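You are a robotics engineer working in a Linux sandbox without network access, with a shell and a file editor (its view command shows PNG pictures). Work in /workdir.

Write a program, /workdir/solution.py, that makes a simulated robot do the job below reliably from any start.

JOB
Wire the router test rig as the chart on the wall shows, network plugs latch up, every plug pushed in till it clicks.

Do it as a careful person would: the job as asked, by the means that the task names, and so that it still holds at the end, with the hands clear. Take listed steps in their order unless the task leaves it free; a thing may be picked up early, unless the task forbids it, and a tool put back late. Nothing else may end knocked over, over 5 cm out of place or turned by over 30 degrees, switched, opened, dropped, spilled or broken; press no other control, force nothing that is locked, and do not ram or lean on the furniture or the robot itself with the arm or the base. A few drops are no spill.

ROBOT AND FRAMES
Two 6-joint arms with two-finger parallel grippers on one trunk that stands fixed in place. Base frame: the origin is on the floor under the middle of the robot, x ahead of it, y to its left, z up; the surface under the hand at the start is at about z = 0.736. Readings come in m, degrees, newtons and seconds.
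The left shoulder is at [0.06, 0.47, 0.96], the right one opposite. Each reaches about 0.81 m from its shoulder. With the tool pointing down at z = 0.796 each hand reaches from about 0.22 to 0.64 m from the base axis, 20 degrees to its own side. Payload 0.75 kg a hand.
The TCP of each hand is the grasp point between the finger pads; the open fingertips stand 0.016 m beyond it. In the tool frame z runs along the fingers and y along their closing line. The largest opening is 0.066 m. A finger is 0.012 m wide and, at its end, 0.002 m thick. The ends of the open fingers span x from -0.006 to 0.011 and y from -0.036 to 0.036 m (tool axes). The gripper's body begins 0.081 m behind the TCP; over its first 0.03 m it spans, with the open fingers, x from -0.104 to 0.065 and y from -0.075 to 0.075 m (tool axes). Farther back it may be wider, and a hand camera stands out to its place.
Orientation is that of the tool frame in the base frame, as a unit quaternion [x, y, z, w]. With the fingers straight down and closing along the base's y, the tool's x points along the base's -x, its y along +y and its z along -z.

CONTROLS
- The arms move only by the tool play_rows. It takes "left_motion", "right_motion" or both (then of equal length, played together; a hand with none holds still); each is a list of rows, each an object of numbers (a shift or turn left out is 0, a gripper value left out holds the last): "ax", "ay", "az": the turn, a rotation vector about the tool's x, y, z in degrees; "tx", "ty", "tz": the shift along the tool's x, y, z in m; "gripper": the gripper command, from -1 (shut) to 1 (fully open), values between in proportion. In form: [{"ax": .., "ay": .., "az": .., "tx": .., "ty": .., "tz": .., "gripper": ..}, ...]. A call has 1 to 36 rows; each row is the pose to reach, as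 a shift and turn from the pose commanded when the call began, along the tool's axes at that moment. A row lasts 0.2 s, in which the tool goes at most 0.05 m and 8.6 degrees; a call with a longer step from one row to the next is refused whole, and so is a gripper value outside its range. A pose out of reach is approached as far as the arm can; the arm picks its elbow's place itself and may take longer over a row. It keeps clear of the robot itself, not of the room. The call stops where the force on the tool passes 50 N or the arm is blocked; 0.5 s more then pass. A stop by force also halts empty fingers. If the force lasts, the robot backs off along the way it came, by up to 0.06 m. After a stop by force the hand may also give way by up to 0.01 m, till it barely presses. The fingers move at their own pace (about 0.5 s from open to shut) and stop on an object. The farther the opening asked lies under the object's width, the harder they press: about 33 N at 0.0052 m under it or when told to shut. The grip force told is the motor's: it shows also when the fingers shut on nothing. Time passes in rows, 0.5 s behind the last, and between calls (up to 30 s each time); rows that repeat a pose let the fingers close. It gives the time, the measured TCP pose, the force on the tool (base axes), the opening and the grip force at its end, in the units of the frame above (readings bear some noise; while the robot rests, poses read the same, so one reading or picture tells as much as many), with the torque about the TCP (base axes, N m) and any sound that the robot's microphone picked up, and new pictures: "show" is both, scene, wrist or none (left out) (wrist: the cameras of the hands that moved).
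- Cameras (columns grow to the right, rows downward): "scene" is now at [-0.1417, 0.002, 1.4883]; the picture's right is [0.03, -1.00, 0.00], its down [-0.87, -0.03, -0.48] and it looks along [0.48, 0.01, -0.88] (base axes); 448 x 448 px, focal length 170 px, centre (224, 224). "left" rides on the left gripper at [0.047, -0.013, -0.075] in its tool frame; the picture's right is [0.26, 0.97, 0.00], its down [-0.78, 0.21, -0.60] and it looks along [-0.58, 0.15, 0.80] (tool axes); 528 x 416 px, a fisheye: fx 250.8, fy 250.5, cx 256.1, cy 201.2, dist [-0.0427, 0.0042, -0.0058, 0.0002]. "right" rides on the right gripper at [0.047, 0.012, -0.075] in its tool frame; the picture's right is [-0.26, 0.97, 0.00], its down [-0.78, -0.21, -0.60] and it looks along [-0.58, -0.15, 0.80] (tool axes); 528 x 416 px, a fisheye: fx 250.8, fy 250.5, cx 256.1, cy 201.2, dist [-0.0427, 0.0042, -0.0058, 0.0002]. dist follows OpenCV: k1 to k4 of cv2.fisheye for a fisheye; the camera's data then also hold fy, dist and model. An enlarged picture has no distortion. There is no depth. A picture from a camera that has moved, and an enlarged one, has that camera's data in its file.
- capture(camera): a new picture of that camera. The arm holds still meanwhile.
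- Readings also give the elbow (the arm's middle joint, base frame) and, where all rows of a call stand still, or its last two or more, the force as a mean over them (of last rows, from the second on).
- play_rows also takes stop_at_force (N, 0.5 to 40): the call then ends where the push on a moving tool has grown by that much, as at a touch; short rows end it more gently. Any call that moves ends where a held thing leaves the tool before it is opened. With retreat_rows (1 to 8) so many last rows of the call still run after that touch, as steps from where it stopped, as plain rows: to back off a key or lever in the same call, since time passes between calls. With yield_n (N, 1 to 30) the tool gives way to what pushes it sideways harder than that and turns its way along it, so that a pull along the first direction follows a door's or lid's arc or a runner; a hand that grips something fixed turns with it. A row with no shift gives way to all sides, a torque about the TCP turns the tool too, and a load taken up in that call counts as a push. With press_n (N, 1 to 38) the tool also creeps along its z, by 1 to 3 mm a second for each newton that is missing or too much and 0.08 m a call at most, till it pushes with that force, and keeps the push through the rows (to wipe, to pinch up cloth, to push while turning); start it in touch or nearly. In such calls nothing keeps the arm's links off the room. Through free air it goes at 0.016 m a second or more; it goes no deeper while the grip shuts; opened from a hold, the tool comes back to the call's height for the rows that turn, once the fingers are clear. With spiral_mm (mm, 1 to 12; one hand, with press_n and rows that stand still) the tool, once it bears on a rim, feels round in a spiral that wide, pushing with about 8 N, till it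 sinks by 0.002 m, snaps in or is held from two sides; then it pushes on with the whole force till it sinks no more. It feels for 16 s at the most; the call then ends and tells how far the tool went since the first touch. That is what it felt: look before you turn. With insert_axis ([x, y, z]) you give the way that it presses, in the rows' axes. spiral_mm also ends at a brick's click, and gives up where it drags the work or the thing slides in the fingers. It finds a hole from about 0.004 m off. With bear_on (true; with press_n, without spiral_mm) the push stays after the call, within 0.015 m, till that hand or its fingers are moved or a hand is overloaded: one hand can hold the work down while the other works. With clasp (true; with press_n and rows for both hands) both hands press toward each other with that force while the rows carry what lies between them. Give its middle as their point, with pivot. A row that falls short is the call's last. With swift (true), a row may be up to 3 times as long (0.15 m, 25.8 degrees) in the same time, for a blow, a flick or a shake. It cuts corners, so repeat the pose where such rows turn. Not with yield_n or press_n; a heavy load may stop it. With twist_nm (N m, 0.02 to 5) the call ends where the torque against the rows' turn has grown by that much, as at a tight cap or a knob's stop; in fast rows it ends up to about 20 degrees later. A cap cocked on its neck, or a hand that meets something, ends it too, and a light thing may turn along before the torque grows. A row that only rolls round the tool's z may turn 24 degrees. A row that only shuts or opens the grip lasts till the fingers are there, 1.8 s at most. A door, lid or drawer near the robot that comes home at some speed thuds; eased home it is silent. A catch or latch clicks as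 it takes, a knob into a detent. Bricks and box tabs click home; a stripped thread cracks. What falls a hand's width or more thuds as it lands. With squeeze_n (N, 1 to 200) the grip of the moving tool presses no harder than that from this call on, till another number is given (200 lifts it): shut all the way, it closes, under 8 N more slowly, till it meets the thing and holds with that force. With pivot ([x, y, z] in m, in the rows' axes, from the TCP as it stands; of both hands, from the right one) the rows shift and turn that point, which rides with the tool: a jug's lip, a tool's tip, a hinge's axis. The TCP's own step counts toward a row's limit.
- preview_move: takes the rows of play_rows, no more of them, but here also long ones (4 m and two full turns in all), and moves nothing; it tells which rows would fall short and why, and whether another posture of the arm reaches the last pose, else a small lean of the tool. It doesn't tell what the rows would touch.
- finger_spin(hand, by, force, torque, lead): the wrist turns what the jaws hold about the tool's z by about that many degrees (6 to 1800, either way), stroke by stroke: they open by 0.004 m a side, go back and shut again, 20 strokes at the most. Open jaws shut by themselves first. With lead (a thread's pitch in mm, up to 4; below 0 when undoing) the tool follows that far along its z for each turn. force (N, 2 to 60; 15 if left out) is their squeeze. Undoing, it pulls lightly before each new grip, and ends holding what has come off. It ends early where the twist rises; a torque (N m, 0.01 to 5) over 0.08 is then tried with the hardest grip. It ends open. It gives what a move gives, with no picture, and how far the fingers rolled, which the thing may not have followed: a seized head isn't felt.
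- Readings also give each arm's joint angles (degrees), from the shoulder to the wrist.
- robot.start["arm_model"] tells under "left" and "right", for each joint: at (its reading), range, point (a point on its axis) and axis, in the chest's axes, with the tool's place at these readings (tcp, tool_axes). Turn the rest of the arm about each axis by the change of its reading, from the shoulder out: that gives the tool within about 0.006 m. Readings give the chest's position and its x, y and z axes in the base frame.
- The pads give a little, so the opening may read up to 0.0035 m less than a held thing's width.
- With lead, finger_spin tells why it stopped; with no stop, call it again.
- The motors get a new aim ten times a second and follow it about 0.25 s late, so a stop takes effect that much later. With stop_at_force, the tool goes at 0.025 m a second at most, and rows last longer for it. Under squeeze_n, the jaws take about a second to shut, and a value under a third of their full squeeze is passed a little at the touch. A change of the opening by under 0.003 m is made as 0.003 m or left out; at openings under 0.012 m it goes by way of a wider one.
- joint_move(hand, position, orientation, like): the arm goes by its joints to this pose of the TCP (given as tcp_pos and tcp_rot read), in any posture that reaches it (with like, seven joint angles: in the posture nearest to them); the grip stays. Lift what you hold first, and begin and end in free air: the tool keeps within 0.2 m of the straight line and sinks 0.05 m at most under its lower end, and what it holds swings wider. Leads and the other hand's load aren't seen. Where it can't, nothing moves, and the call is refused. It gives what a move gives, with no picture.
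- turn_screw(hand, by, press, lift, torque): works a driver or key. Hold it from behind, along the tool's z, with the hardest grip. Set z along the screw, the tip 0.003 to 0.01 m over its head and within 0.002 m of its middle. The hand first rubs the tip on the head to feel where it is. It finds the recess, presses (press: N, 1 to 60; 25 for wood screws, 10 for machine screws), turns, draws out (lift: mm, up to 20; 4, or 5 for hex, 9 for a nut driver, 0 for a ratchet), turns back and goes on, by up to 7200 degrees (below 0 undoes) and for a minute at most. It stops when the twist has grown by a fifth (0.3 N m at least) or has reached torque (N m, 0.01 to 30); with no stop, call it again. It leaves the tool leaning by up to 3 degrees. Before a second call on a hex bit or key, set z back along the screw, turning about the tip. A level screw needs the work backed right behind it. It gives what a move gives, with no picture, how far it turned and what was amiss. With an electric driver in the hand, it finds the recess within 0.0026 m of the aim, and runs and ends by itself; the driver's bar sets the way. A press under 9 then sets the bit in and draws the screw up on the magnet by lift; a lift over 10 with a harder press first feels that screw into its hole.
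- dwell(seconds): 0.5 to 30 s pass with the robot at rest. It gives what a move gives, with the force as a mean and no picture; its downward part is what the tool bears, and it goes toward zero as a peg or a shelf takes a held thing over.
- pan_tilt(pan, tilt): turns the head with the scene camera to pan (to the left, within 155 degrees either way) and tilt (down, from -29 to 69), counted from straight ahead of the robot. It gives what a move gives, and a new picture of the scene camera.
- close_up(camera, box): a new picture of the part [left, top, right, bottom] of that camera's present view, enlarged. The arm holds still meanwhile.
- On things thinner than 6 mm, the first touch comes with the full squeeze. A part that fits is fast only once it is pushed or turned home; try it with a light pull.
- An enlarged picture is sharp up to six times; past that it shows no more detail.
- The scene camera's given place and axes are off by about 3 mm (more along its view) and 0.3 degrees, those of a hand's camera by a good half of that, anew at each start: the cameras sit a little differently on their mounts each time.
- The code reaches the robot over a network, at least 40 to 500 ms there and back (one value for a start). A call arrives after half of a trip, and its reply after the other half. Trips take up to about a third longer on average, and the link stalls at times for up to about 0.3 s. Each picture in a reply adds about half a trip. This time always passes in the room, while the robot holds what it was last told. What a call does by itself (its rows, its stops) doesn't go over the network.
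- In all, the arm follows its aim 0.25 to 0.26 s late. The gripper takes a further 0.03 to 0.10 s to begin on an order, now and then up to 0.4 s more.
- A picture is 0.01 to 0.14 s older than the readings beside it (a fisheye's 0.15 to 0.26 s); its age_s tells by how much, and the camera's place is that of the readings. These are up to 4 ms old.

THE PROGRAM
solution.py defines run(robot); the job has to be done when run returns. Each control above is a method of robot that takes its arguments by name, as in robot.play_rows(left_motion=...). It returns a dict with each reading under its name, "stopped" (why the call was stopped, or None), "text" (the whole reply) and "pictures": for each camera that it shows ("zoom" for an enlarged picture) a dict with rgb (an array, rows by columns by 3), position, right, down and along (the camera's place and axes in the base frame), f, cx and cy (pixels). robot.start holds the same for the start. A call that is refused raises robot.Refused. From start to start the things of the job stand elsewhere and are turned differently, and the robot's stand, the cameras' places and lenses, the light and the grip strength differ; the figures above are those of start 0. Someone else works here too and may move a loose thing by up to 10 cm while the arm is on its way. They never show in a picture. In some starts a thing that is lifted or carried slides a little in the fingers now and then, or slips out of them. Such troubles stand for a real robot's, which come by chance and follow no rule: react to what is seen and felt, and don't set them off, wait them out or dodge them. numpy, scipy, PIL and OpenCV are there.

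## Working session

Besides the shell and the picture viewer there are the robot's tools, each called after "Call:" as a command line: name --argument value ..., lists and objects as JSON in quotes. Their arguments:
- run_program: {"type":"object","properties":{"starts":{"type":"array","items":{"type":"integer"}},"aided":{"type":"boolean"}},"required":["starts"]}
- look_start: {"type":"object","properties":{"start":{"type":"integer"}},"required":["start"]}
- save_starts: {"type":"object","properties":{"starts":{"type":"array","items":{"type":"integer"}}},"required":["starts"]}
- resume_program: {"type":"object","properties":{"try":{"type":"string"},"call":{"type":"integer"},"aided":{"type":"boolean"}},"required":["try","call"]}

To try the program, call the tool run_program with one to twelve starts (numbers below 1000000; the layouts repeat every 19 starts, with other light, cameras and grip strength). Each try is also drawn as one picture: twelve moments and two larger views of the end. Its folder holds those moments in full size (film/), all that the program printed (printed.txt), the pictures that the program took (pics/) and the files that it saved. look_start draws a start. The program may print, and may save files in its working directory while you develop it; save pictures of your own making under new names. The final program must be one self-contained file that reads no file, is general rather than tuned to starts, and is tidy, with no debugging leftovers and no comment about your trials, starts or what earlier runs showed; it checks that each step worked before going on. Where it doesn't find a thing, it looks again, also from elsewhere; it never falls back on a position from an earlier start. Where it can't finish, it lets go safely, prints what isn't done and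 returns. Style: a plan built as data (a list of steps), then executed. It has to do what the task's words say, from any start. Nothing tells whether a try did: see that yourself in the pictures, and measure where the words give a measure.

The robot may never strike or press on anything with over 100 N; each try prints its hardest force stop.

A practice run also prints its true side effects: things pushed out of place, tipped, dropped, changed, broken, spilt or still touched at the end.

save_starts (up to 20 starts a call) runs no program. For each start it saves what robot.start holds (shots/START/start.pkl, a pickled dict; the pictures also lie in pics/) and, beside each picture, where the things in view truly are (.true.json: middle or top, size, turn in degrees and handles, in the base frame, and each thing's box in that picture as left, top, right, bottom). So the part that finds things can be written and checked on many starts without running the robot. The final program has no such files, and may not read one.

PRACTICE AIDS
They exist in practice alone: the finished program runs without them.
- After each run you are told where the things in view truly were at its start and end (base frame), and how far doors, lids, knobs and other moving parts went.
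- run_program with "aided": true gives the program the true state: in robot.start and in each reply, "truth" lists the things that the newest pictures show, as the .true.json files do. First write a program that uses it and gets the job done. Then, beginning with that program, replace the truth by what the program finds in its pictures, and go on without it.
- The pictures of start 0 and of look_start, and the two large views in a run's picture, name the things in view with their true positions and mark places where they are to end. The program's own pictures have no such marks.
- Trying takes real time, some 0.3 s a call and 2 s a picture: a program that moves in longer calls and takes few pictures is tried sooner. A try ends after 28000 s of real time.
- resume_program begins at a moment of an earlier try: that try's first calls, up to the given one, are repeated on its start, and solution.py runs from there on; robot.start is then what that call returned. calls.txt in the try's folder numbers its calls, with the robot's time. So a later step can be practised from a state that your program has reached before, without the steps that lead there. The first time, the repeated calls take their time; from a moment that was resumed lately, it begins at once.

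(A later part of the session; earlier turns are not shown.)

```bash
cd /workdir && sed -n 1,420p solution.py
```

```text
"""Wires the router test rig as the chart on the wall shows.

The head camera reads the chart and finds the rig and the leads. Each plug is then taken from
the bench and led into its socket under the eye of the hand's own camera. Places are kept in
the rig's frame: x into the devices, y to the left along their fronts, z up from the bench.
"""
import itertools
from contextlib import suppress
from dataclasses import dataclass, replace

import cv2
import numpy as np
from scipy import ndimage
from scipy.optimize import least_squares
from scipy.spatial import KDTree
from scipy.spatial.transform import Rotation

MM = 0.001
X, Y, Z = np.eye(3)


# ---------------------------------------------------------------- geometry

def unit(v):
    return v / np.linalg.norm(v, axis=-1, keepdims=True)


def turn(rotvec):
    return Rotation.from_rotvec(rotvec).as_matrix()


def rotvec(matrix):
    return Rotation.from_matrix(matrix).as_rotvec()


def heading(yaw):
    return np.array([np.cos(yaw), np.sin(yaw), 0.0])


def wrap(angle):
    return (angle + np.pi) % (2 * np.pi) - np.pi


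@dataclass
class Pose:
    """A rigid frame: its axes are the columns of R, its origin is p."""
    R: np.ndarray
    p: np.ndarray

    def __matmul__(self, other):
        return Pose(self.R @ other.R, self.R @ other.p + self.p)

    def __call__(self, points):
        return np.asarray(points) @ self.R.T + self.p

    def inverse(self):
        return Pose(self.R.T, -self.R.T @ self.p)

    def local(self, points):
        return (np.asarray(points) - self.p) @ self.R

    def shifted(self, shift):
        return Pose(self.R, self.p + shift)

    def nudged(self, six):
        """This frame shifted by six[:3] and turned about its origin by six[3:]."""
        return Pose(turn(six[3:]) @ self.R, self.p + six[:3])


IDENTITY = Pose(np.eye(3), np.zeros(3))


class View:
    """A picture with its camera. Pixel centres lie at whole numbers."""

    def __init__(self, picture, pose=None):
        self.picture = picture
        self.rgb = np.asarray(picture["rgb"], np.float32)
        self.focal = np.array([picture["f"], picture.get("fy", picture["f"])])
        self.centre = np.array([picture["cx"], picture["cy"]]) - 0.5
        self.dist = picture.get("dist") if picture.get("model") == "fisheye" else None
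        axes = np.column_stack([picture["right"], picture["down"], picture["along"]])
        self.pose = pose or Pose(Rotation.from_matrix(axes).as_matrix(), np.array(picture["position"]))

    def seen_from(self, pose):
        return View(self.picture, pose)

    def pixels(self, local):
        """Where points given in the camera's own axes show."""
        if self.dist is None:
            return local[..., :2] / np.maximum(local[..., 2:], 1e-6) * self.focal + self.centre
        radius = np.maximum(np.linalg.norm(local[..., :2], axis=-1, keepdims=True), 1e-9)
        angle = np.minimum(np.arctan2(radius, local[..., 2:]), 1.4)
        return local[..., :2] / radius * self._bend(angle) * self.focal + self.centre

    def _bend(self, angle):
        return angle * (1 + sum(k * angle ** (2 * i + 2) for i, k in enumerate(self.dist)))

    def project(self, points):
        return self.pixels(self.pose.local(points))

    def scale_at(self, point):
        """Pixels for each metre at this point."""
        return self.focal[0] / np.linalg.norm(self.pose.p - point)

    def rays(self, pixels):
        flat = (np.asarray(pixels, float) - self.centre) / self.focal
        if self.dist is None:
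            return unit(np.concatenate([flat, np.ones_like(flat[..., :1])], -1)) @ self.pose.R.T
        bent = np.maximum(np.linalg.norm(flat, axis=-1, keepdims=True), 1e-9)
        angles = np.linspace(0, 1.4, 400)
        angle = np.interp(bent, self._bend(angles), angles)
        return np.concatenate([flat / bent * np.sin(angle), np.cos(angle)], -1) @ self.pose.R.T

    def shows(self, pixels, margin=1):
        height, width = self.rgb.shape[:2]
        inside = ((pixels >= margin) & (pixels <= [width - 1 - margin, height - 1 - margin])).all(-1)
        if self.dist is not None:
            inside &= np.linalg.norm(pixels - self.centre, axis=-1) < self.focal[0] - margin
        return inside

    def sample(self, points, image=None):
        """Colours at a grid of points, and which of these are in the picture."""
        pixels = self.project(points).astype(np.float32)
        image = self.rgb if image is None else image
        colours = cv2.remap(image, pixels[..., 0], pixels[..., 1], cv2.INTER_LINEAR,
                            borderMode=cv2.BORDER_REPLICATE)
        return colours, self.shows(pixels)


def grid(centre, across, down, size, step):
    """A flat grid of points round centre, size = (width, height)."""
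    columns, rows = (np.arange(-round(s / 2 / step), round(s / 2 / step) + 1) * step for s in size)
    return np.asarray(centre) + columns[None, :, None] * across + rows[:, None, None] * down


def mosaic(views, points):
    """Colours at a grid of points, each from the view that has it nearest its middle."""
    colours = np.zeros(points.shape, np.float32)
    best = np.full(points.shape[:2], np.inf)
    for view in views:
        sampled, inside = view.sample(points)
        off = np.abs(view.project(points) - np.array(view.rgb.shape[1::-1]) / 2).max(-1)
        better = inside & (off < best)
        colours[better], best[better] = sampled[better], off[better]
    return colours, np.isfinite(best)


def blur(image, sigma):
    return cv2.GaussianBlur(image, (0, 0), sigma)


def log_grey(rgb):
    return np.log(rgb.mean(-1) + 12)


def peak(scores):
    """The highest score and its place (column, row) from the middle, to a fraction of a cell."""
    row, column = np.unravel_index(np.argmax(scores), scores.shape)
    if not (0 < row < scores.shape[0] - 1 and 0 < column < scores.shape[1] - 1):
        return -1.0, np.zeros(2)
    place = np.array([column, row], float) - (np.array(scores.shape[::-1]) - 1) / 2
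    for k, (a, b, c) in enumerate((scores[row, column - 1:column + 2], scores[row - 1:row + 2, column])):
        place[k] += 0.5 * (a - c) / min(a - 2 * b + c, -1e-9)
    return float(scores[row, column]), place


# ---------------------------------------------------------------- the rig

@dataclass(frozen=True)
class Device:
    left: float
    right: float
    height: float
    shade: float


@dataclass(frozen=True)
class Socket:
    name: str
    kind: str
    y: float
    device: int

    @property
    def centre(self):
        return np.array([0.0, self.y, SOCKET_HEIGHT])


SOCKET_HEIGHT = 28 * MM
DEVICES = (Device(0.310, 0.226, 0.060, 0.85), Device(0.216, 0.066, 0.056, 0.9),
           Device(0.056, -0.056, 0.072, 0.2), Device(-0.066, -0.216, 0.056, 0.28),
           Device(-0.226, -0.310, 0.110, 0.42))
SOCKETS = (Socket("modem LAN", "network", 0.2870, 0), Socket("modem 9 V", "power", 0.2490, 0),
           Socket("router WAN", "network", 0.1930, 1), Socket("router LAN 1", "network", 0.1590, 1),
           Socket("router LAN 2", "network", 0.1250, 1), Socket("router 12 V", "power", 0.0890, 1),
           Socket("power unit 9 V", "power", 0.0360, 2), Socket("power unit 12 V", "power", 0.0, 2),
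           Socket("power unit 5 V", "power", -0.0360, 2), Socket("switch 5 V", "power", -0.0890, 3),
           Socket("switch 1", "network", -0.1250, 3), Socket("switch 2", "network", -0.1590, 3),
           Socket("switch 3", "network", -0.1930, 3), Socket("disk station LAN", "network", -0.2680, 4))
LABEL_HEIGHT = 44.5 * MM
NETWORK_MOUTH = (6.6 * MM, 4.8 * MM)
POWER_MOUTH = 3.3 * MM
MOUTH_RIM = 0.6 * MM
BENCH_GUESS = 0.736


def outside_mouth(socket, points):
    """How far points of the front face lie outside a socket's mouth."""
    off = np.abs(points[..., 1:] - socket.centre[1:])
    if socket.kind == "power":
        return np.linalg.norm(off, axis=-1) - POWER_MOUTH
    return (off - NETWORK_MOUTH).max(-1)


def drawn_front(points, step):
    """The brightness that the devices' fronts are expected to have at these points."""
    image = np.full(points.shape[:2], 0.3, np.float32)
    for device in DEVICES:
        image[(points[..., 1] < device.left) & (points[..., 1] > device.right)] = device.shade
    for socket in SOCKETS:
        out = outside_mouth(socket, points)
        for edge, shade in ((MOUTH_RIM, 0.5), (0.0, 0.14)):
            image += np.clip(0.5 + (edge - out) / step, 0, 1).astype(np.float32) * (shade - image)
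    return np.log(image)


def match(image, template):
    return peak(cv2.matchTemplate(image.astype(np.float32), template.astype(np.float32), cv2.TM_CCOEFF_NORMED))


def rough_rig(views):
    """Searches the bench for the row of sockets; gives the rig's frame in the base frame."""
    step, best = 1.5 * MM, (-1.0, None)
    front = grid([0, 0, SOCKET_HEIGHT - 4 * MM], -Y, -Z, (0.62, 0.028), step)
    template = blur(drawn_front(front, step), 1.0)
    template = template - 0.8 * blur(template, 6)
    middle = np.array([0.48, 0.06, BENCH_GUESS + SOCKET_HEIGHT - 4 * MM])
    level = blur(log_grey(mosaic(views, grid(middle, -Y, -X, (1.1, 0.6), MM))[0]), 0.8)
    for yaw in np.radians(np.arange(-20, 20.1, 0.5)):
        ahead, left = heading(yaw), heading(yaw + np.pi / 2)
        off = grid(np.zeros(3), -left, -0.82 * ahead, (1.0, 0.3), step).astype(np.float32) / MM
        image = cv2.remap(level, 550 - off[..., 1], 300 - off[..., 0], cv2.INTER_LINEAR)
        score, place = match(image - 0.8 * blur(image, 6), template)
        if score > best[0]:
            origin = middle - step * (place[0] * left + place[1] * 0.82 * ahead)
            best = score, Pose(turn(yaw * Z), np.array([origin[0], origin[1], BENCH_GUESS]))
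    return best


def socket_sightings(views, reach):
    """Where each socket shows in views that are placed in the rig's frame."""
    step, sightings = 0.4 * MM, []
    for socket in SOCKETS:
        size = np.array([22, 17] if socket.kind == "network" else [15, 15]) * MM
        template = drawn_front(grid(socket.centre, -Y, -Z, size, step), step)
        template = cv2.GaussianBlur(template, (0, 0), sigmaX=1.1, sigmaY=1.6)
        for view in views:
            colours, inside = view.sample(grid(socket.centre, -Y, -Z, size + 2 * reach, step))
            score, place = match(log_grey(colours), template)
            if inside.all() and score > 0.55:
                sightings.append((socket, view, view.project(socket.centre - step * np.array([0, *place]))))
    return sightings


def find_rig(views):
    """The rig's frame in the base frame as the head camera has it, or None."""
    score, rig = rough_rig(views)
    if score < 0.4:
        return None
    for reach in (9 * MM, 3 * MM):
        sightings = socket_sightings([view.seen_from(rig.inverse() @ view.pose) for view in views], reach)

        def misses(q):
            moved = IDENTITY.nudged(q)
            off = [view.project(moved(socket.centre)) - seen for socket, view, seen in sightings]
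            return np.r_[np.ravel(off) / 0.3, q[2] / 0.02, q[3] / 0.003, q[4] / 0.0001]

        if len({socket for socket, _, _ in sightings}) < 8:
            return None
        fit = least_squares(misses, np.zeros(6), loss="soft_l1", x_scale=0.01)
        rig = rig @ IDENTITY.nudged(fit.x)
    return rig if np.median(np.abs(fit.fun)) < 2 else None


# ---------------------------------------------------------------- the arms' geometry

JOINTS = [0, 1, 3, 4, 5, 6]
HANDS = ("left", "right")


class Chain:
    """The six joints of an arm, in the base frame."""

    def __init__(self, model, chest):
        self.axes = unit(np.array(model["axis"])[JOINTS])
        self.points = np.array(model["point"])[JOINTS] + chest
        self.at = np.radians(model["at"])[JOINTS]
        self.limits = np.radians(model["range"])[JOINTS]
        self.tool = Pose(Rotation.from_matrix(np.transpose(model["tool_axes"])).as_matrix(), model["tcp"] + chest)
        self.skews = [np.cross(np.eye(3), axis) for axis in self.axes]

    def spread(self, q):
        """For rows of joint angles: the tool's axes and place, and each joint's axis and place."""
        R, p, axes, points = np.tile(np.eye(3), (len(q), 1, 1)), np.zeros((len(q), 3)), [], []
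        for axis, point, skew, angle in zip(self.axes, self.points, self.skews, (q - self.at).T):
            axes.append(R @ axis)
            points.append(R @ point + p)
            angle = angle[:, None, None]
            R = R @ (np.eye(3) + np.sin(angle) * skew + (1 - np.cos(angle)) * (skew @ skew))
            p = points[-1] - R @ point
        return R @ self.tool.R, R @ self.tool.p + p, np.stack(axes, 1), np.stack(points, 1)

    def forward(self, q):
        R, p, _, _ = self.spread(q[None])
        return Pose(R[0], p[0])

    def weights(self, q):
        """The rough torque of the arm's own weight at each joint, for rows of joint angles."""
        _, tool, axes, points = self.spread(q)
        links = ((1, (points[:, 1] + points[:, 2]) / 2), (3, (points[:, 2] + points[:, 4]) / 2),
                 (5, 0.6 * points[:, 4] + 0.4 * tool))
        return sum(8.0 * (axes * np.cross(middle[:, None] - points, -Z)).sum(-1) * (np.arange(6) <= last)
                   for last, middle in links)

    def solve(self, pose, q):
        """The joint angles nearest to q that give this pose, or None."""
        for _ in range(30):
            R, p, axes, points = (part[0] for part in self.spread(q[None]))
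            miss = np.r_[pose.p - p, rotvec(pose.R @ R.T)]
            if np.abs(miss).max() < 1e-5:
                return q
            jacobian = np.c_[np.cross(axes, p - points), axes].T
            step = np.linalg.solve(jacobian.T @ jacobian + 1e-7 * np.eye(6), jacobian.T @ miss)
            q = q + step * min(1.0, 0.3 / np.abs(step).max())
        return None


# ---------------------------------------------------------------- where the hands truly are

@dataclass
class Mark:
    """A small flat patch of the rig, as the head camera saw it."""
    centre: np.ndarray
    down: np.ndarray
    size: np.ndarray
    socket: Socket = None
    template: np.ndarray = None


MARK_STEP = 0.5 * MM


def rig_marks(views):
    marks = []
    for socket in SOCKETS:
        size = np.array([22, 17] if socket.kind == "network" else [16, 15]) * MM
        marks.append(Mark(socket.centre, -Z, size, socket))
        marks.append(Mark(np.array([0, socket.y, LABEL_HEIGHT]), -Z, np.array([28, 12]) * MM))
    for device, side in itertools.product(DEVICES, (-1, 1)):
        centre = np.array([18 * MM, (device.left + device.right) / 2 + side * 18 * MM, device.height])
        marks.append(Mark(centre, -X, np.array([36, 20]) * MM))
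    for mark in marks:
        mark.template = log_grey(mosaic(views, grid(mark.centre, -Y, mark.down, mark.size, MARK_STEP))[0])
    return marks


def sight_marks(view, marks, reach, least=0.68, guesses=1):
    """Finds marks within reach of where the view expects them: rows of mark, pixel and score."""
    grey, sightings = log_grey(view.rgb), []
    for mark in marks:
        away = view.pose.p - mark.centre
        facing = unit(away) @ np.cross(mark.down, -Y)
        coarse = np.linalg.norm(away) / view.focal[0] > 2.2 * MM * facing
        if facing < 0.35 or coarse or not view.shows(view.project(mark.centre), 8):
            continue
        image, _ = view.sample(grid(mark.centre, -Y, mark.down, mark.size + 2 * reach, MARK_STEP), grey)
        scores = np.max([cv2.matchTemplate(blur(image, own), blur(mark.template, other), cv2.TM_CCOEFF_NORMED)
                         for own, other in ((0.8, 0.1), (0.8, 2.0), (2.0, 0.1))], 0)
        for _ in range(guesses):
            score, place = peak(scores)
            if score > least:
                seen = mark.centre + MARK_STEP * (place[1] * mark.down - place[0] * Y)
                sightings.append((mark, view.project(seen), score))
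            row, column = np.unravel_index(np.argmax(scores), scores.shape)
            scores[max(0, row - 12):row + 13, max(0, column - 12):column + 13] = -1
    return sightings


def agreeing_sightings(view, marks):
    """Of many guesses at the marks, those that one turn of the camera explains."""
    sightings = sight_marks(view, marks, 35 * MM, 0.55, guesses=3)
    if len(sightings) < 4:
        return []
    seen = view.rays([pixel for _, pixel, _ in sightings])
    expected = unit(np.array([mark.centre for mark, _, _ in sightings]) - view.pose.p)
    weights = np.array([score for _, _, score in sightings]) - 0.45
    best, chosen = 0.0, []
    for pair in map(list, itertools.combinations(np.argsort(-weights)[:25], 2)):
        if np.prod(expected[pair], 0).sum() > 0.995:
            continue
        rotation = Rotation.align_vectors(expected[pair], seen[pair])[0]
        misses = np.linalg.norm(rotation.apply(seen) - expected, axis=1)
        support = weights @ np.clip(1 - (misses / 0.035) ** 2, 0, 1)
        if rotation.magnitude() < 0.25 and support > best:
            best, chosen = support, [s for s, miss in zip(sightings, misses) if miss < 0.03]
    return chosen


def fit_view(view, sightings, shift=10 * MM, angle=0.07):
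    """The view moved so that it explains the sightings, and those that it explains."""
    if len(sightings) < 2:
        return view, []
    points = np.array([mark.centre for mark, _, _ in sightings])
    pixels = np.array([pixel for _, pixel, _ in sightings])
    noise = 0.4 * max(1.0, view.focal[0] / 400)

    def misses(q):
        off = view.pixels(view.pose.nudged(q).local(points)) - pixels
        return np.r_[off.ravel() / noise, q[:3] / shift, q[3:] / angle]
```

```bash
cd /workdir && cat src/j_work.py
```

```text
# ---------------------------------------------------------------- looking from close by

SLIPS = (  # ever wider searches for a plug in the fingers: swivels and skews in degrees, slide
    ((-4, 0, 4), (-3, 0, 3), 2.4 * MM),
    (range(-12, 13, 4), range(-16, 17, 4), 6 * MM),
    (range(-36, 25, 6), (-12, 0, 12), 10 * MM))


def behind_near_finger(hand):
    """Tells which points the finger on the camera's side hides."""
    tool, gap = hand.pose, hand.gap

    def hidden(points):
        local = tool.local(points)
        return (-hand.side * local[:, 1] > gap / 2 - 2 * MM) & (local[:, 0] < 12 * MM) | inside_devices(points)

    return hidden


def inside_devices(points):
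    return within_devices(points, 0.5 * MM)


def sight_mouth(view, socket, side):
    """Where an empty socket's mouth shows in a hand's view, judged by the part that no finger hides; or None."""
    step, reach = 0.15 * MM, 4 * MM
    size, centre = np.array([10, 10]) * MM, socket.centre
    if socket.kind == "network":
        size, centre = np.array([10, 13]) * MM, centre + side * 3.8 * MM * Y
    template = blur(drawn_front(grid(centre, -Y, -Z, size, step), step), 1.2)
    score, place = match(log_grey(view.sample(grid(centre, -Y, -Z, size + 2 * reach, step))[0]), template)
    print(f"      socket {score:.2f} {-step * place * 1000}")  # DEV
    return socket.centre - step * np.array([0, *place]) if score > 0.62 else None


def sight_seat(view, socket):
    """The pose of the plug that sits in a socket or droops from its mouth, or None."""
    shape, doubt = SHAPES[socket.kind], np.array([6 * MM, 2.4 * MM, 0.3 * MM, 0.02, 0.02, 0.02])
    half_in = seated_pose(socket).shifted(-3.6 * MM * X)
    pose, share = find_plug(view, shape, [half_in], [6 * MM, 2.4 * MM, 0, 0, 0, 0], doubt, inside_devices)
    if share < 0.7:
        drooping = [Pose(turn(np.radians(droop) * -Y), socket.centre) @ IDENTITY.shifted(3.5 * MM * X)
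                    for droop in range(-6, 25, 6)]
        other, better = find_plug(view, shape, drooping, [2.4 * MM, 3.6 * MM, 0, 0, 0, 0.14],
                                  doubt * [0.4, 1, 2, 1, 2, 5], inside_devices)
        pose, share = (other, better) if better > max(0.55, share + 0.15) else (pose, share)
    dev("seat", None, view, pose, share, socket)  # DEV
    return pose if share > 0.47 and pose.p[0] > 0 and np.abs(pose.p - socket.centre)[1:].max() < 4 * MM else None


def restless_poses(shape, seen, eye):
    """Poses that a camera at eye could take for the pose seen: perched, hanging, rolled, askew or back to front."""
    middle = seen(-shape.grip * X)
    for yaw, pitch, roll in itertools.product((0, -0.28, 0.28, np.pi), np.radians([-20, -10, 0, 10, 20, 30, 42]),
                                              (0, -0.35, 0.35, np.pi / 2) if shape.latch else (0,)):
        axes = turn((yaw_of(seen) + yaw) * Z) @ turn(pitch * Y) @ turn(roll * X)
        pose = Pose(axes, middle + shape.grip * axes[:, 0])
        lowest = min(pose(vertices)[:, 2].min() for _, vertices in shape.parts)
        for raised in np.array([0, 6, 14]) * MM:
            yield pose.shifted((raised - lowest) * (eye - middle) / (eye - middle)[2])


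def sight_loose(view, shape, expected, eye):
    """The pose of a loose plug near the expected one, and the share of its outline that fits."""
    spans = [7 * MM, 7 * MM, 0, 0, 0, 0.14]
    doubt = np.array([10 * MM, 10 * MM, 1.5 * MM, 0.01 + 0.2 * shape.latch, 0.06, 0.2])
    pose, share = find_plug(view, shape, [expected], spans, doubt)
    if share < 0.85:
        other, better = find_plug(view, shape, list(restless_poses(shape, expected, eye)), spans, doubt)
        if better > share + 0.1:
            return other, better
    return pose, share


def sight_held(view, shape, expected, tool, hidden):
    """The pose of the plug in the fingers, which may have slid or swivelled there, and the share that fits."""
    doubt = np.array([2 * MM, MM, MM, 0.03 + 0.05 * shape.latch, 0.05, 0.03])
    across = tool.R[:, 1] @ expected.R
    sliding, (pose, share) = np.r_[np.where(np.abs(across) < 0.7, 1, 0.17), np.zeros(3)], (expected, 0.0)
    for swivels, skews, slide in SLIPS:
        if share < 0.8:
            guesses = [expected @ about_grip(shape, np.r_[0, 0, 0, swivel * across + skew * np.cross(X, across)])
                       for swivel, skew in np.radians(list(itertools.product(swivels, skews)))]
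            found = find_plug(view, shape, guesses, slide * sliding, doubt + slide * sliding, hidden)
            pose, share = found if found[1] > share + 0.08 else (pose, share)
    return pose, share


def shows_latch(view, pose):
    """Whether a network plug at this pose shows its pale latch on top."""
    spots = pose(MM * np.array([[[-17.5, 0, 6.6], [-27, 0, 6.1], [-17.5, 4.3, 6.1], [-17.5, -4.3, 6.1]]]))
    colours = view.sample(spots, blur(view.rgb, 1.5))[0][0] + 4
    hues = colours / colours.sum(1, keepdims=True)
    print(f"      latch {np.linalg.norm(hues[0] - np.median(hues[1:], 0)):.2f}")  # DEV
    return np.linalg.norm(hues[0] - np.median(hues[1:], 0)) > 0.06


# ---------------------------------------------------------------- handling one plug

PUSHES = {  # force in N, width of the feeling spiral in mm, upward slope against the arm's give
    "power": ((12, 3, 0.27), (19, 5, 0.27), (25, 5, 0.27)),
    "network": ((16, 3, 0.27), (21, 5, 0.27), (26, 5, 0.27)),
    "by the neck": ((20, 3, 0.1), (28, 6, 0.1), (36, 6, 0.1))}
TURN_OVERS = np.radians([50, -50, -50, 50, 50, 50])
CARRYING_HEIGHTS = (45 * MM, 68 * MM, TRAVEL_HEIGHT)
SIGHTING_GAP = 18 * MM
IN_MOUTH = 4 * MM
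TOUCH = 3.5 * MM


class Handling:
    """One hand at work on one step. `held` is the plug's pose in the tool's frame."""

    def __init__(self, step, planner):
        self.step, self.planner = step, planner
        self.hold, self.hand, self.shape = step.hold, step.hold.hand, step.plug.shape
        self.held = self.mouth = None
        self.by_neck, self.clicked, self.pressed = self.hold.grip == self.shape.neck, False, 0
        self.snaps = self.hand.link.heard("snap")

    @property
    def pose(self):
        return self.hand.pose @ self.held

    def tool_for(self, pose):
        return pose @ self.held.inverse()

    def check_grip(self):
        least = 4 * MM if self.by_neck else self.shape.width - 3.2 * MM
        if not least < self.hand.gap < self.shape.width + (1.3 if self.shape.latch else 0.3) * MM:
            raise Trouble(f"the fingers stand {self.hand.gap / MM:.1f} mm apart, so they don't hold the plug")

    def spot(self):
        """Finds the plug from close above. Where it lies much otherwise than was thought, the plan has to be made anew."""
        plug = self.step.plug
        view = self.hand.look_closely(plug.pose(-0.02 * X), 0.04)
        pose, share = sight_loose(view, self.shape, plug.pose, self.planner.bench.eye)
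        dev("spot", self.hand, view, pose, share)  # DEV
        if share < 0.5:
            plug.misses += 1
            raise Trouble("the plug isn't where it was seen")
        moved = np.linalg.norm(pose(-self.shape.grip * X) - plug.pinch) > 9 * MM or pose.R[:, 0] @ plug.pose.R[:, 0] < 0.97
        plug.pose, plug.looks = pose, plug.looks + 1
        if moved and plug.looks < 3:
            self.step.action = "look"
            raise Trouble("the plug lies otherwise than it seemed")
        return pose

    def gauge(self):
        """Measures how the plug sits in the fingers; gives the view."""
        self.check_grip()
        view = self.hand.look_closely(self.pose(-0.012 * X), 0.03)
        pose, share = sight_held(view, self.shape, self.pose, self.hand.pose, behind_near_finger(self.hand))
        dev("gauge", self.hand, view, pose, share)  # DEV
        if share < 0.5:
            raise Trouble("the plug can't be made out in the fingers")
        self.held = self.hand.pose.inverse() @ pose
        return view

    def hover(self, tool, opening):
        self.hand.go(above(tool), tool.shifted(HOVER * Z), opening=opening)
        self.hand.settle(tool.shifted(HOVER * Z), 4 * MM)

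    def come_down(self, tool, touch, within=3.5 * MM):
        """Lowers the open fingers to this pose, and by touch more so that they bear on the bench; shuts them."""
        hand, ready = self.hand, tool.shifted(HOVER / 2 * Z)
        hand.go(ready, opening=self.hold.opening)
        hand.settle(ready, 1.6 * MM)
        hand.go(tool.shifted(-touch * Z), step=4 * MM, free=False)
        print(f"      low {(hand.pose.p - tool.p) * 1000} force {hand.reading('wrist_force')}")  # DEV
        if hand.pose.p[2] > tool.p[2] + within:
            raise Trouble("the fingers came down on something")
        if hand.reading("wrist_force")[2] > 15:
            hand.ease_off()
        hand.grip(0)
        print(f"      shut {(hand.pose.p - tool.p) * 1000} gap {hand.gap * 1000:.1f}")  # DEV

    def square_to(self, pose):
        """The tool's pose for taking a plug from the bench, rolled like the plug as far as there is room."""
        hold, tool = self.hold, self.hold.tool(pose)
        axis = lying(pose(-hold.grip * X), pose.R[:, 0])
        lean = np.clip(roll_of(pose) - nearest_face(pose), -0.45, 0.45) * self.shape.latch
        for share in (1.0, 0.5) if abs(lean) > 0.05 and axis.p[2] < 13 * MM else ():
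            rolled = on_bench(axis.nudged(np.r_[0, 0, 0, share * lean * axis.R[:, 0]]) @ axis.inverse() @ tool, hold.opening)
            if self.planner.has_room(rolled, hold.opening) and self.hand.strain([rolled]) < 1.15:
                return rolled
        return tool

    def take_from_bench(self):
        hand, hold = self.hand, self.hold
        self.hover(hold.tool(self.step.plug.pose), max(hold.opening, min(32 * MM, hold.opening + 8 * MM)))
        pose = self.spot()
        tool = self.square_to(pose)
        self.come_down(tool, TOUCH * (self.step.plug.pinch[2] < DEEP_BITE + 2 * MM))
        grip = hold.grip + (tool.p - hand.pose.p) @ heading(yaw_of(pose))
        level = Pose(turn(nearest_face(pose) * X), max(self.shape.height / 2, self.step.plug.pinch[2]) * Z)
        self.held = replace(hold, grip=grip, skew=0.0).tool(level).inverse() @ level
        self.check_grip()
        if hold.back_out:
            hand.go(hand.pose.shifted(3 * MM * Z - 25 * MM * heading(yaw_of(self.pose))), step=8 * MM)
        hand.go(hand.pose.shifted(25 * MM * Z - 6 * MM * X), step=8 * MM)
        view = self.gauge()
        if self.shape.latch and (abs(roll_of(self.pose)) > 1 or not shows_latch(view, self.pose)):
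            self.step.action = "turn over"
            raise Trouble("the plug isn't latch up")

    def take_in_socket(self):
        hand, socket = self.hand, self.step.socket
        self.hover(self.hold.carrying(seated_pose(socket)), 30 * MM)
        self.mouth = socket.centre
        pose = sight_seat(hand.look_closely(socket.centre - 15 * MM * X, 0.035), socket)
        if pose is None:
            raise Trouble("the plug isn't in the socket")
        self.come_down(self.hold.tool(pose), 0.0)
        self.held = hand.pose.inverse() @ pose
        self.check_grip()
        hand.go(self.tool_for(IDENTITY.shifted(pose.p)), free=False)

    def tug(self):
        """Pulls at a cable. Fingers that were opened wider than for one cable rake along whatever they meet."""
        hand, pull, tool = self.hand, self.step.pull, self.hold.tool(self.step.place)
        raking = self.hold.opening > CABLE_OPENING
        self.hover(tool, self.hold.opening)
        self.come_down(tool, TOUCH, 12 * MM if raking else 3.5 * MM)
        if not raking and not 0.5 * MM < hand.gap < 6.5 * MM:
            raise Trouble("the fingers don't hold the cable")
        lift = (8 if hand.gap > 0.5 * MM else 2) * MM * Z
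        hand.go(tool.shifted(lift), tool.shifted(pull + lift), tool.shifted(pull + 2 * MM * Z), step=8 * MM)

    def carry(self, pose):
        """Takes the plug to this pose, no higher than need be, so that its cable stirs little."""
        start, end = self.hand.pose, self.tool_for(pose)
        for height in CARRYING_HEIGHTS:
            path = [above(start, height), above(end, height), end]
            tools = [between(a, b, share) for a, b in zip([start, *path], path[:2]) for share in np.linspace(0, 1, 12)]
            crossing = self.planner.clutter.from_raised([tool([16 * MM * Z, self.held.p]) for tool in tools]).min() < 26 * MM
            room = min(clearance(tool(gripper_points(self.shape.width))) for tool in tools[12:])
            if room > 10 * MM and (height > 60 * MM or not crossing):
                break
        self.hand.go(*path, step=15 * MM)

    def back_off(self):
        """Draws the plug straight out of the mouth."""
        for _ in range(3):
            if self.mouth is not None and self.pose.p[0] > -9 * MM:
                with suppress(Trouble):
                    self.hand.go(self.hand.pose.shifted(-(self.pose.p[0] + 15 * MM) * X), step=4 * MM, free=False)

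    def insert(self):
        """Leads the plug into its socket and presses it, till it clicks or at least sticks in the mouth."""
        hand, socket = self.hand, self.step.socket
        if abs(self.held.R[1, 0]) > 0.13:
            raise Trouble("the plug sits askew in the fingers")
        self.carry(IDENTITY.shifted(socket.centre - (SIGHTING_GAP + 2 * MM) * X))
        for attempt in range(3):
            if attempt:
                self.back_off()
                self.gauge()
            hand.go(self.tool_for(IDENTITY.shifted(socket.centre - SIGHTING_GAP * X)), step=5 * MM)
            seen = sight_mouth(self.gauge(), socket, hand.side)
            home = self.tool_for(seated_pose(socket))
            print(f"      held {self.held.p * 1000} room {clearance(home(gripper_points(self.shape.width))) * 1000:.1f}")  # DEV
            if clearance(home(gripper_points(self.shape.width))) < 0.8 * MM or hand.strain([home]) > 1.25:
                raise Trouble("the plug sits badly in the fingers")
            self.mouth = socket.centre if seen is None else seen
            for depth in (-12, -8, -5, -2, 1, 3):
                hand.go(self.tool_for(IDENTITY.shifted(self.mouth + depth * MM * X)), free=depth < 0)
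            self.press()
            if self.pose.p[0] > IN_MOUTH:
                return
        raise Trouble("the plug doesn't go in")

    def press(self):
        """Pushes the plug in, gently at first, feeling for the mouth and listening for the click."""
        hand, head = self.hand, self.shape.head
        for push, spiral, slope in PUSHES["by the neck" if self.by_neck else self.step.socket.kind]:
            before = self.pose.p - self.mouth  # DEV
            reply = hand.play([hand.aim] * 5, press_n=push, spiral_mm=spiral,
                              insert_axis=(unit(X + slope * Z) @ hand.pose.R).tolist())
            print(f"      press {before * 1000} -> {(self.pose.p - self.mouth) * 1000} {reply.get('heard')} {str(reply['stopped'])[28:70]}")  # DEV
            depth = self.pose.p[0]
            if not reply["stopped"]:
                hand.end_push(X)
                print(f"      now {(self.pose.p - self.mouth) * 1000}")  # DEV
            self.pressed = max(self.pressed, push)
            self.clicked = hand.link.heard("snap") > self.snaps and depth > head - 4 * MM
            if self.clicked or not IN_MOUTH < depth < head + 3 * MM:
                return

    def put_down(self):
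        """Lays the plug on an open place, or else where it lay before. One that isn't latch up is tipped over."""
        hand, step = self.hand, self.step
        self.back_off()
        before = step.plug.pose.p * [1, 1, 0] + BITE * Z - 0.05 * X * bool(step.plug.socket)
        step.place = self.planner.free_place(step) or lying(before, step.plug.pose.R[:, 0])
        roll = nearest_face(self.pose)
        if step.action == "turn over":
            roll += TURN_OVERS[self.planner.count(step.socket, "turn over") % len(TURN_OVERS)]
        laid = step.place @ Pose(turn(roll * X), np.zeros(3))
        self.carry(laid.shifted(20 * MM * Z))
        tool = self.tool_for(laid)
        lowest = tool(gripper_points(self.shape.width))[:, 2].min() - 15 * MM * (step.action == "turn over")
        hand.go(tool.shifted(max(0.0, -lowest) * Z), step=5 * MM, free=False)

    def let_go(self):
        """Opens the fingers; on the bench so wide that a stiff cable can't wedge its plug between them."""
        wide = self.held and self.step.place and self.planner.has_room(self.hand.pose, 34 * MM)
        self.hand.grip(34 * MM if wide else max(self.hand.gap, 5 * MM) + 11 * MM)
        self.held = None

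    def give_up(self):
        """Lays down whatever the hand still holds."""
        if self.held is not None and self.hand.gap > 2 * MM and self.hand.pose.p[2] > 25 * MM:
            with suppress(Trouble):
                self.put_down()
        if self.hand.gap < self.hold.opening - 3 * MM:
            self.let_go()


ROUTINES = {
    "plug in": (Handling.take_from_bench, Handling.insert, Handling.let_go),
    "hand over": (Handling.take_from_bench, Handling.put_down, Handling.let_go),
    "lay aside": (Handling.take_from_bench, Handling.put_down, Handling.let_go),
    "tug": (Handling.tug, Handling.let_go),
    "push home": (Handling.take_in_socket, Handling.press, Handling.let_go),
    "unplug": (Handling.take_in_socket, Handling.put_down, Handling.let_go),
}
```

```bash
cd /workdir && cat src/e_hand.py src/k_job.py
```

```text
# ---------------------------------------------------------------- moving a hand

FULL_OPENING = 66 * MM
ROW_KEYS = ("tx", "ty", "tz", "ax", "ay", "az")


def tool_axes(yaw, tilt, roll=0.0):
    """The fingers point down and by tilt toward the heading yaw."""
    return turn(yaw * Z) @ turn(roll * X) @ turn((np.pi - tilt) * Y)


def between(a, b, share):
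    return Pose(turn(share * rotvec(b.R @ a.R.T)) @ a.R, a.p + share * (b.p - a.p))


def way_between(a, b, step, angle):
    """Poses that lead from a to b in even steps of at most this length and angle."""
    count = int(max(np.linalg.norm(b.p - a.p) / step, np.linalg.norm(rotvec(b.R @ a.R.T)) / angle)) + 1
    return [between(a, b, share) for share in np.arange(1, count + 1) / count]


class Trouble(Exception):
    """A step didn't go as planned."""


class Link:
    """The robot with its latest readings and all that it has heard."""

    def __init__(self, robot):
        self.robot, self.readings, self.sounds = robot, robot.start, ""

    def call(self, control, **arguments):
        try:
            reply = getattr(self.robot, control)(**arguments)
        except self.robot.Refused as refusal:
            raise Trouble(f"the robot refused: {refusal}") from refusal
        if "clock" in reply:
            self.readings = reply
            self.sounds += str(reply.get("heard") or "")
        return reply

    def heard(self, sound):
        """How often this sound has been heard."""
        return self.sounds.count(sound)


class Hand:
    """Moves one hand to true poses in the rig's frame, allowing for its joints' sag and friction."""

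    def __init__(self, link, name, calibration):
        self.link, self.name, self.calibration = link, name, calibration
        self.chain, self.side = calibration.chains[name], 1 if name == "left" else -1
        self.aim, self.bias, self.trust = self.q, np.zeros(6), np.zeros(6)
        self.eye = None
        self.rest = Pose(tool_axes(0, 0), np.array([0.22, 0.48 * self.side, 1.1]))
        self.ease = self.chain.solve(Pose(tool_axes(0, 0.3), np.array([0.35, 0.25 * self.side, 0.87])), self.q)

    def reading(self, key):
        return np.array(self.link.readings[f"{self.name}_{key}"])

    @property
    def read_pose(self):
        return Pose(Rotation.from_quat(self.reading("tcp_rot")).as_matrix(), self.reading("tcp_pos"))

    @property
    def q(self):
        coarse = np.radians(self.reading("joint angles"))[JOINTS]
        fine = self.chain.solve(self.read_pose, coarse) if abs(coarse[4]) > 0.1 else None
        return coarse if fine is None else fine

    @property
    def pose(self):
        return self.calibration.true_pose(self.name, self.q, self.read_pose)

    @property
    def gap(self):
        return float(self.reading("finger_gap"))

    def joints_for(self, pose, near):
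        """The joints' readings at which the tool truly has this pose, or None."""
        errors = self.calibration.joint_errors(self.name, near)
        true = self.chain.solve(self.calibration.rig @ pose, near + errors)
        return None if true is None else true - self.calibration.joint_errors(self.name, true - errors)

    def lead(self, q, way):
        """How far the motors' aim has to be ahead of joints that move this way."""
        weight = self.chain.weights(q[None])[0]
        sag = np.array([0, 0.71 - 0.245 * weight[1], -0.45, -0.18, -0.1, 0.05])
        friction = np.array([0.27, 0.25 + 0.055 * weight[1], 0.3, 0, 0, 0])
        return np.radians(sag + friction * way) + self.bias

    def strain(self, poses):
        """How near these poses, taken in turn, bring the arm to its limits: 0 is at ease, over 1 is too far."""
        q, worst, wrist = self.ease, 0.0, self.chain.tool.local(self.chain.points[4])
        if any(np.linalg.norm(self.calibration.rig(pose(wrist)) - self.chain.points[1]) > 0.62 for pose in poses):
            return np.inf
        for pose in poses:
            start = self.calibration.true_pose(self.name, q, self.chain.forward(q))
            for passed in way_between(start, pose, np.inf, 0.7):
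                q = self.joints_for(passed, q)
                if q is None:
                    return np.inf
                points = self.chain.spread(q[None])[3][0]
                spare = min((q - self.chain.limits[:, 0]).min(), (self.chain.limits[:, 1] - q).min())
                worst = max(worst, (np.linalg.norm(points[4] - points[1]) - 0.54) / 0.04,
                            (0.45 - q[4]) / 0.25, (0.25 - spare) / 0.17)
        return worst

    def play(self, aims, opening=None, **options):
        """Plays rows of motor aims, with rows put in between where a step would be too long."""
        poses = [self.chain.forward(self.aim)]
        for aim in aims:
            poses += way_between(poses[-1], self.chain.forward(aim), 42 * MM, 0.13)
        for first in range(0, len(poses) - 1, 36):
            steps = [poses[first].inverse() @ pose for pose in poses[first + 1:first + 37]]
            rows = [dict(zip(ROW_KEYS, np.r_[step.p, np.degrees(rotvec(step.R))].tolist())) for step in steps]
            if opening is not None:
                rows = [{**row, "gripper": 2 * opening / FULL_OPENING - 1} for row in rows]
            reply = self.link.call("play_rows", **{f"{self.name}_motion": rows}, **options)
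            if reply["stopped"] or "press_n" in options:
                self.bias, self.trust = np.zeros(6), np.zeros(6)
                self.aim = self.q + self.lead(self.q, 0)
                return reply
        self.aim = aims[-1]
        return reply

    def follow(self, path, free=True, **options):
        """Leads the joints along a path of readings. In free air the lead is learnt on the way."""
        start = self.q
        moves = np.diff([start, *path], axis=0)
        ways = np.sign(moves) * (np.abs(moves) * len(path) > 0.0005)
        aims = [q + self.lead(q, way) for q, way in zip(path, ways)]
        easing = np.linspace(self.aim, aims[0], int(np.abs(aims[0] - self.aim)[:3].max() / 0.04) + 2)[1:-1]
        reply = self.play([*easing, *aims, aims[-1]], **options)
        dev_follow(self, start, path, ways)  # DEV
        if free and not reply["stopped"]:
            slid, stuck = (self.q - start) * ways[-1] > 0.001, (path[-1] - self.q) * ways[-1] > 0.002
            slid[3:] = True
            self.trust = self.trust / (1 + np.abs(self.q - start).max() / 0.1)
            self.bias += (slid | stuck) * (path[-1] - self.q) / (1.2 + self.trust)
            self.trust = np.minimum(self.trust + slid, 2.0)
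        return reply

    def go(self, *poses, step=30 * MM, **options):
        """Goes in straight lines through these poses."""
        path = [self.q]
        for start, end in zip((self.pose, *poses), poses):
            for pose in way_between(start, end, step, 0.09):
                path.append(self.joints_for(pose, path[-1]))
                if path[-1] is None:
                    raise Trouble(f"the {self.name} hand can't reach there")
        stopped = self.follow(path[1:], **options)["stopped"]
        if stopped:
            raise Trouble(f"the {self.name} hand was stopped: {stopped}")

    def settle(self, pose, within):
        """Corrects the tool's place till it is this near the pose."""
        for _ in range(3):
            if np.linalg.norm(self.pose.p - pose.p) > within:
                self.go(pose)

    def ease_off(self):
        """Stops pressing on what the tool has met."""
        self.play([self.q + self.lead(self.q, 0)] * 2)

    def end_push(self, way):
        """Ends a push that the robot keeps up: a stop by force sets its command back to where the tool is."""
        rows = [dict(zip(ROW_KEYS, (depth * MM * way @ self.pose.R).tolist())) for depth in (1, 2, 3, 4)]
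        self.link.call("play_rows", **{f"{self.name}_motion": rows}, stop_at_force=1)
        self.aim = self.q + self.lead(self.q, 0)

    def grip(self, opening):
        return self.play([self.aim] * 4, opening)

    def swing_to_rest(self):
        """Goes by the joints to the place of rest, out of the head camera's view."""
        self.link.call("joint_move", hand=self.name, position=self.rest.p.tolist(),
                       orientation=Rotation.from_matrix(self.rest.R).as_quat().tolist())
        self.aim, self.bias, self.trust = self.chain.solve(self.rest, self.q), np.zeros(6), np.zeros(6)

    def look(self):
        """A picture of the hand's camera, placed in the rig's frame."""
        picture = self.link.call("capture", camera=self.name)["pictures"][self.name]
        view = self.calibration.true_view(self.name, self.q, picture)
        self.eye = view.seen_from(self.pose.inverse() @ view.pose)
        return view

    def look_closely(self, at, half_width):
        """An enlarged picture round a point."""
        view = self.eye.seen_from(self.pose @ self.eye.pose)
        half = int(np.clip(half_width / np.linalg.norm(view.pose.p - at) * view.focal[0], 45, 150))
        middle = np.clip(view.project(at), half, np.array(view.rgb.shape[1::-1]) - half).astype(int)
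        box = [*(middle - half).tolist(), *(middle + half).tolist()]
        picture = self.link.call("close_up", camera=self.name, box=box)["pictures"]["zoom"]
        return self.calibration.true_view(self.name, self.q, picture)


# ---------------------------------------------------------------- the job

HEAD_POSES = ((5, 52), (-8, 56), (18, 48))
CALIBRATION_POSES = (  # place in mm, y toward the hand's own side; heading and tilt in degrees
    (-130, 200, 120, -10, 25), (-120, 70, 110, -25, 20), (-130, 80, 90, 25, 35), (-110, 250, 80, -35, 15),
    (-130, 150, 65, 10, 10), (-80, 200, 55, 0, 22), (-70, 120, 55, 0, 25), (-70, 60, 55, 0, 28))
SHORT_IF_CLICKED = 5 * MM
SHORT_IF_PRESSED = 1.2 * MM  # for a plug that was pressed hard and gave no click
MOST_MOVES = 45


class Job:
    """What is known of the bench, and the steps of the work."""

    def __init__(self, robot):
        self.link = Link(robot)
        chest = np.array(robot.start["chest position"])
        self.calibration = Calibration({name: Chain(robot.start["arm_model"][name], chest) for name in HANDS}, IDENTITY)
        self.hands = [Hand(self.link, name, self.calibration) for name in HANDS]
        self.scene = self.rig = self.marks = self.bench = self.planner = self.work = None
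        self.connections, self.sighted, self.plugs, self.leads, self.bonds = [], [], [], [], {}

    def turn_head(self, pan, tilt):
        self.scene = View(self.link.call("pan_tilt", pan=pan, tilt=tilt)["pictures"]["scene"])

    def zoom(self, point, half_width):
        """An enlarged picture of the head camera round a point of the base frame."""
        half = max(38, round(half_width / self.scene.pose.local(point)[2] * self.scene.focal[0]))
        middle = np.clip(self.scene.project(point), half, len(self.scene.rgb) - half).astype(int)
        box = [*(middle - half).tolist(), *(middle + half).tolist()]
        return View(self.link.call("close_up", camera="scene", box=box)["pictures"]["zoom"])

    def rig_views(self, points, half_width):
        views = [self.zoom(self.rig(point), half_width) for point in points]
        return [view.seen_from(self.rig.inverse() @ view.pose) for view in views]

    def clear_view(self):
        for hand in self.hands:
            hand.swing_to_rest()

    def locate_rig(self):
        for pan, tilt in HEAD_POSES:
            self.turn_head(pan, tilt)
            views = [self.zoom(np.array([0.42, y, 0.75]), 0.19) for y in (0.33, 0.05, -0.23)]
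            self.rig = find_rig(views)
            if self.rig:
                self.calibration.first_rig = self.rig
                self.marks = rig_marks([view.seen_from(self.rig.inverse() @ view.pose) for view in views])
                return
        raise Trouble("the rig can't be found")

    def read_chart(self):
        for half_width in (0.22, 0.19, 0.27):
            self.connections = read_chart(self.rig_views([CHART_MIDDLE + y * Y for y in (0.15, -0.15)], half_width)) or []
            if self.connections:
                self.planner = Planner(self.hands, self.connections)
                return
        raise Trouble("the chart can't be read")

    def calibrate(self, hand):
        """Shows the rig to a hand's camera from several sides; the near ones come once the hand's place is known."""
        miss, shots = np.inf, self.calibration.shots[hand.name]
        for shift in (0, 20, 40):
            for x, y, z, yaw, tilt in CALIBRATION_POSES:
                axes = tool_axes(np.radians(yaw * hand.side), np.radians(tilt))
                poses = (Pose(axes, np.array([x, (y + out) * hand.side, z]) * MM) for out in range(shift, 130, 30))
                pose = next((pose for pose in poses if hand.strain([pose]) < 1.1), None)
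                if pose is None or (x > -100 and miss > 0.004):
                    continue
                hand.go(pose)
                view = hand.look()
                rough, _ = fit_view(view, agreeing_sightings(view, self.marks))
                _, sightings = fit_view(view, sight_marks(rough, self.marks, 5 * MM))
                if len(sightings) >= 4:
                    self.calibration.add(hand.name, hand.q, view.picture, sightings)
                    miss = self.calibration.refit()
            print(f"   {hand.name} {len(shots)} shots, miss {miss * 250:.2f}")  # DEV
            if miss <= 0.004 and len(shots) >= 6:
                return
        raise Trouble(f"the {hand.name} camera doesn't make out the rig")

    def calibrate_hands(self):
        for hand in self.hands:
            self.calibrate(hand)
            self.withdraw(hand)

    def withdraw(self, hand):
        """Takes a hand straight up from its work and on to its place of rest."""
        rest = self.calibration.rig.inverse() @ hand.rest
        for _ in range(3):
            with suppress(Trouble):
                tool = hand.pose
                if np.linalg.norm(tool.p - rest.p) > 0.05:
                    lifted = tool.shifted(max(0.0, 70 * MM - tool.p[2]) * Z - 6 * MM * X * (tool.p[2] > 30 * MM))
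                    hand.go(lifted, step=10 * MM)
                    hand.go(above(lifted), step=15 * MM)
                    hand.go(above(lifted).shifted(50 * MM * Z), rest.shifted(-30 * MM * Z), opening=50 * MM)
                break
        hand.swing_to_rest()

    def survey(self):
        """Looks over the bench with the head camera and sorts the plugs into leads."""
        self.bench = Bench(self.rig_views([[-0.11, y, 0] for y in (0.3, 0.02, -0.26)], 0.175))
        self.leads, sighted = [], []
        for colour in COLOURS:
            count = sum(connection.colour == colour for connection in self.connections)
            seated = [plug for plug in self.plugs if plug.colour == colour and plug.socket]
            missing = 2 * count - len(seated)
            loose, rivals = self.bench.loose_plugs(colour, missing + 2 * (count > 1), seated) if missing else ([], [])
            plugs = list(dict.fromkeys(seated + [self.recognise(plug) for plug in loose + rivals * (count > 1)]))
            sighted += plugs
            leads = [Lead((*plugs, None)[:2])] if plugs else []
            if plugs and count > 1:
                leads = pair_up(self.bench, plugs, count, self.bonds)
                self.bonds = {frozenset(lead.plugs): max(min(lead.margin / 2, 14.0), self.bonds.get(frozenset(lead.plugs), 0.0))
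                              for lead in leads if None not in lead.plugs}
            self.leads += [lead if lead.plugs[1] else Lead((lead.plugs[0], guess_mate(self.bench, lead.plugs[0])), lead.margin)
                           for lead in leads]
        self.plugs, self.sighted = [plug for lead in self.leads for plug in lead.plugs], sighted
        for plug, connection in itertools.product(self.plugs, self.connections):
            for socket in set(connection.sockets) - {other.socket for other in self.plugs}:
                if plug.colour == connection.colour and not plug.socket and self.bench.hangs_in(plug, socket):
                    plug.pose, plug.socket = seated_pose(socket), socket
        dev_survey(self)  # DEV

    def recognise(self, plug):
        """The plug of the last look that this one is, with what was seen of it from close by; else this one."""
        for known in self.sighted:
            if (known.colour == plug.colour and known.glance and not known.socket
                    and known.glance.R[:, 0] @ plug.pose.R[:, 0] > 0.95
                    and np.linalg.norm(replace(known, pose=known.glance).middle - plug.middle) < 5 * MM):
                if not known.looks:
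                    known.pose = known.glance = plug.pose
                known.score = max(plug.score, 0.9 * bool(known.looks)) * 0.75 ** known.misses
                return known
        return plug

    def inspect(self, hand, plug, socket, allowed):
        """Looks at the socket under the hand. The plug is home if it seems less than allowed short of its full depth."""
        view = hand.look_closely(socket.centre - 15 * MM * X, 0.035)
        pose = sight_seat(view, socket)
        if pose:
            plug.short = plug.shape.head - pose.p[0]
            plug.home = plug.short < allowed
        else:
            plug.home = allowed > SHORT_IF_PRESSED and sight_mouth(view, socket, hand.side) is None
        plug.socket = socket if pose or plug.home else None
        plug.pose = seated_pose(socket) if plug.home else pose or plug.pose
        if not plug.home:
            print(f"   the plug is {'not fully' if plug.socket else 'not'} in {socket.name}")

    def execute(self, step):
        """Takes one step of the plan and notes what came of it."""
        hand = step.hold.hand
        work = self.work = Handling(step, self.planner)
        try:
            for move in ROUTINES[step.action]:
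                move(work)
        except Trouble as trouble:
            print(f"   {trouble}")
            work.give_up()
        self.work = None
        self.planner.taken.append(step)
        if step.place and step.action != "tug":
            step.plug.lay(step.place)
        elif work.mouth is not None:
            with suppress(Trouble):
                hand.go(hand.pose.shifted(22 * MM * Z - 5 * MM * X), step=10 * MM)
            pressed = work.pressed >= 25 and step.action == "push home"
            allowed = SHORT_IF_CLICKED if work.clicked else SHORT_IF_PRESSED if pressed else -np.inf
            self.inspect(hand, step.plug, step.socket, allowed)
        self.withdraw(hand)

    def check_all(self):
        """Looks at each plug in its socket from close by."""
        holds = {plug: self.planner.socket_holds(plug.socket, plug.shape.neck)[0][1] for plug in self.plugs if plug.home}
        for hand in self.hands:
            for plug in sorted((plug for plug in holds if holds[plug].hand is hand), key=lambda plug: -hand.side * plug.socket.y):
                tool = holds[plug].carrying(plug.pose).shifted(HOVER * Z + 10 * MM * X)
                with suppress(Trouble):
                    hand.go(above(tool), tool, opening=30 * MM)
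                    self.inspect(hand, plug, plug.socket, max(3.3 * MM, plug.short + 1.5 * MM))
            self.withdraw(hand)

    def all_home(self):
        return sum(plug.home for plug in self.plugs) == 2 * len(self.connections)

    def wire(self):
        """Looks, plans and takes the plan's first step, till all plugs are home."""
        vain_looks = 0
        for _ in range(MOST_MOVES):
            self.survey()
            plan = self.planner.plan(self.bench, self.leads)
            if plan:
                step, vain_looks = plan[0], 0
                print(f"{step.action}: {step.plug.colour} plug, {step.socket.name}, {step.hold.hand.name} hand")
                dev_plan(plan)  # DEV
                pops = self.link.heard("pop") + (step.action == "unplug")
                self.execute(step)
                if self.link.heard("pop") > pops:
                    self.check_all()
            elif self.all_home():
                self.check_all()
                if self.all_home():
                    return
            elif vain_looks < len(HEAD_POSES):
                vain_looks += 1
                self.turn_head(*HEAD_POSES[vain_looks % len(HEAD_POSES)])
            else:
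                raise Trouble("no loose plug can be found and taken")
        raise Trouble("it takes too many moves")

    def stand_down(self):
        """Lets go of whatever is held and takes the hands away."""
        with suppress(Exception):
            if self.work:
                self.work.give_up()
        for hand in self.hands:
            with suppress(Exception):
                if self.rig:
                    self.withdraw(hand)

    def report(self):
        home = {plug.socket for plug in self.plugs if plug.home}
        for connection in self.connections:
            print(f"{'Done' if set(connection.sockets) <= home else 'Not done'}: {connection}")
        if not self.connections:
            print("Not done: no lead is plugged in")


PLAN = [
    ("clear the head camera's view", Job.clear_view),
    ("find the rig", Job.locate_rig),
    ("read the chart", Job.read_chart),
    ("calibrate the hands", Job.calibrate_hands),
    ("resume", lambda job: dev_resume(job)),  # DEV
    ("plug in the leads", Job.wire),
]


def run(robot):
    job = Job(robot)
    for name, stage in PLAN:
        try:
            stage(job)
        except Exception as trouble:
            print(f"Stopped, unable to {name}: {trouble}")
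            print(traceback.format_exc())  # DEV
            job.stand_down()
            break
    job.report()
```

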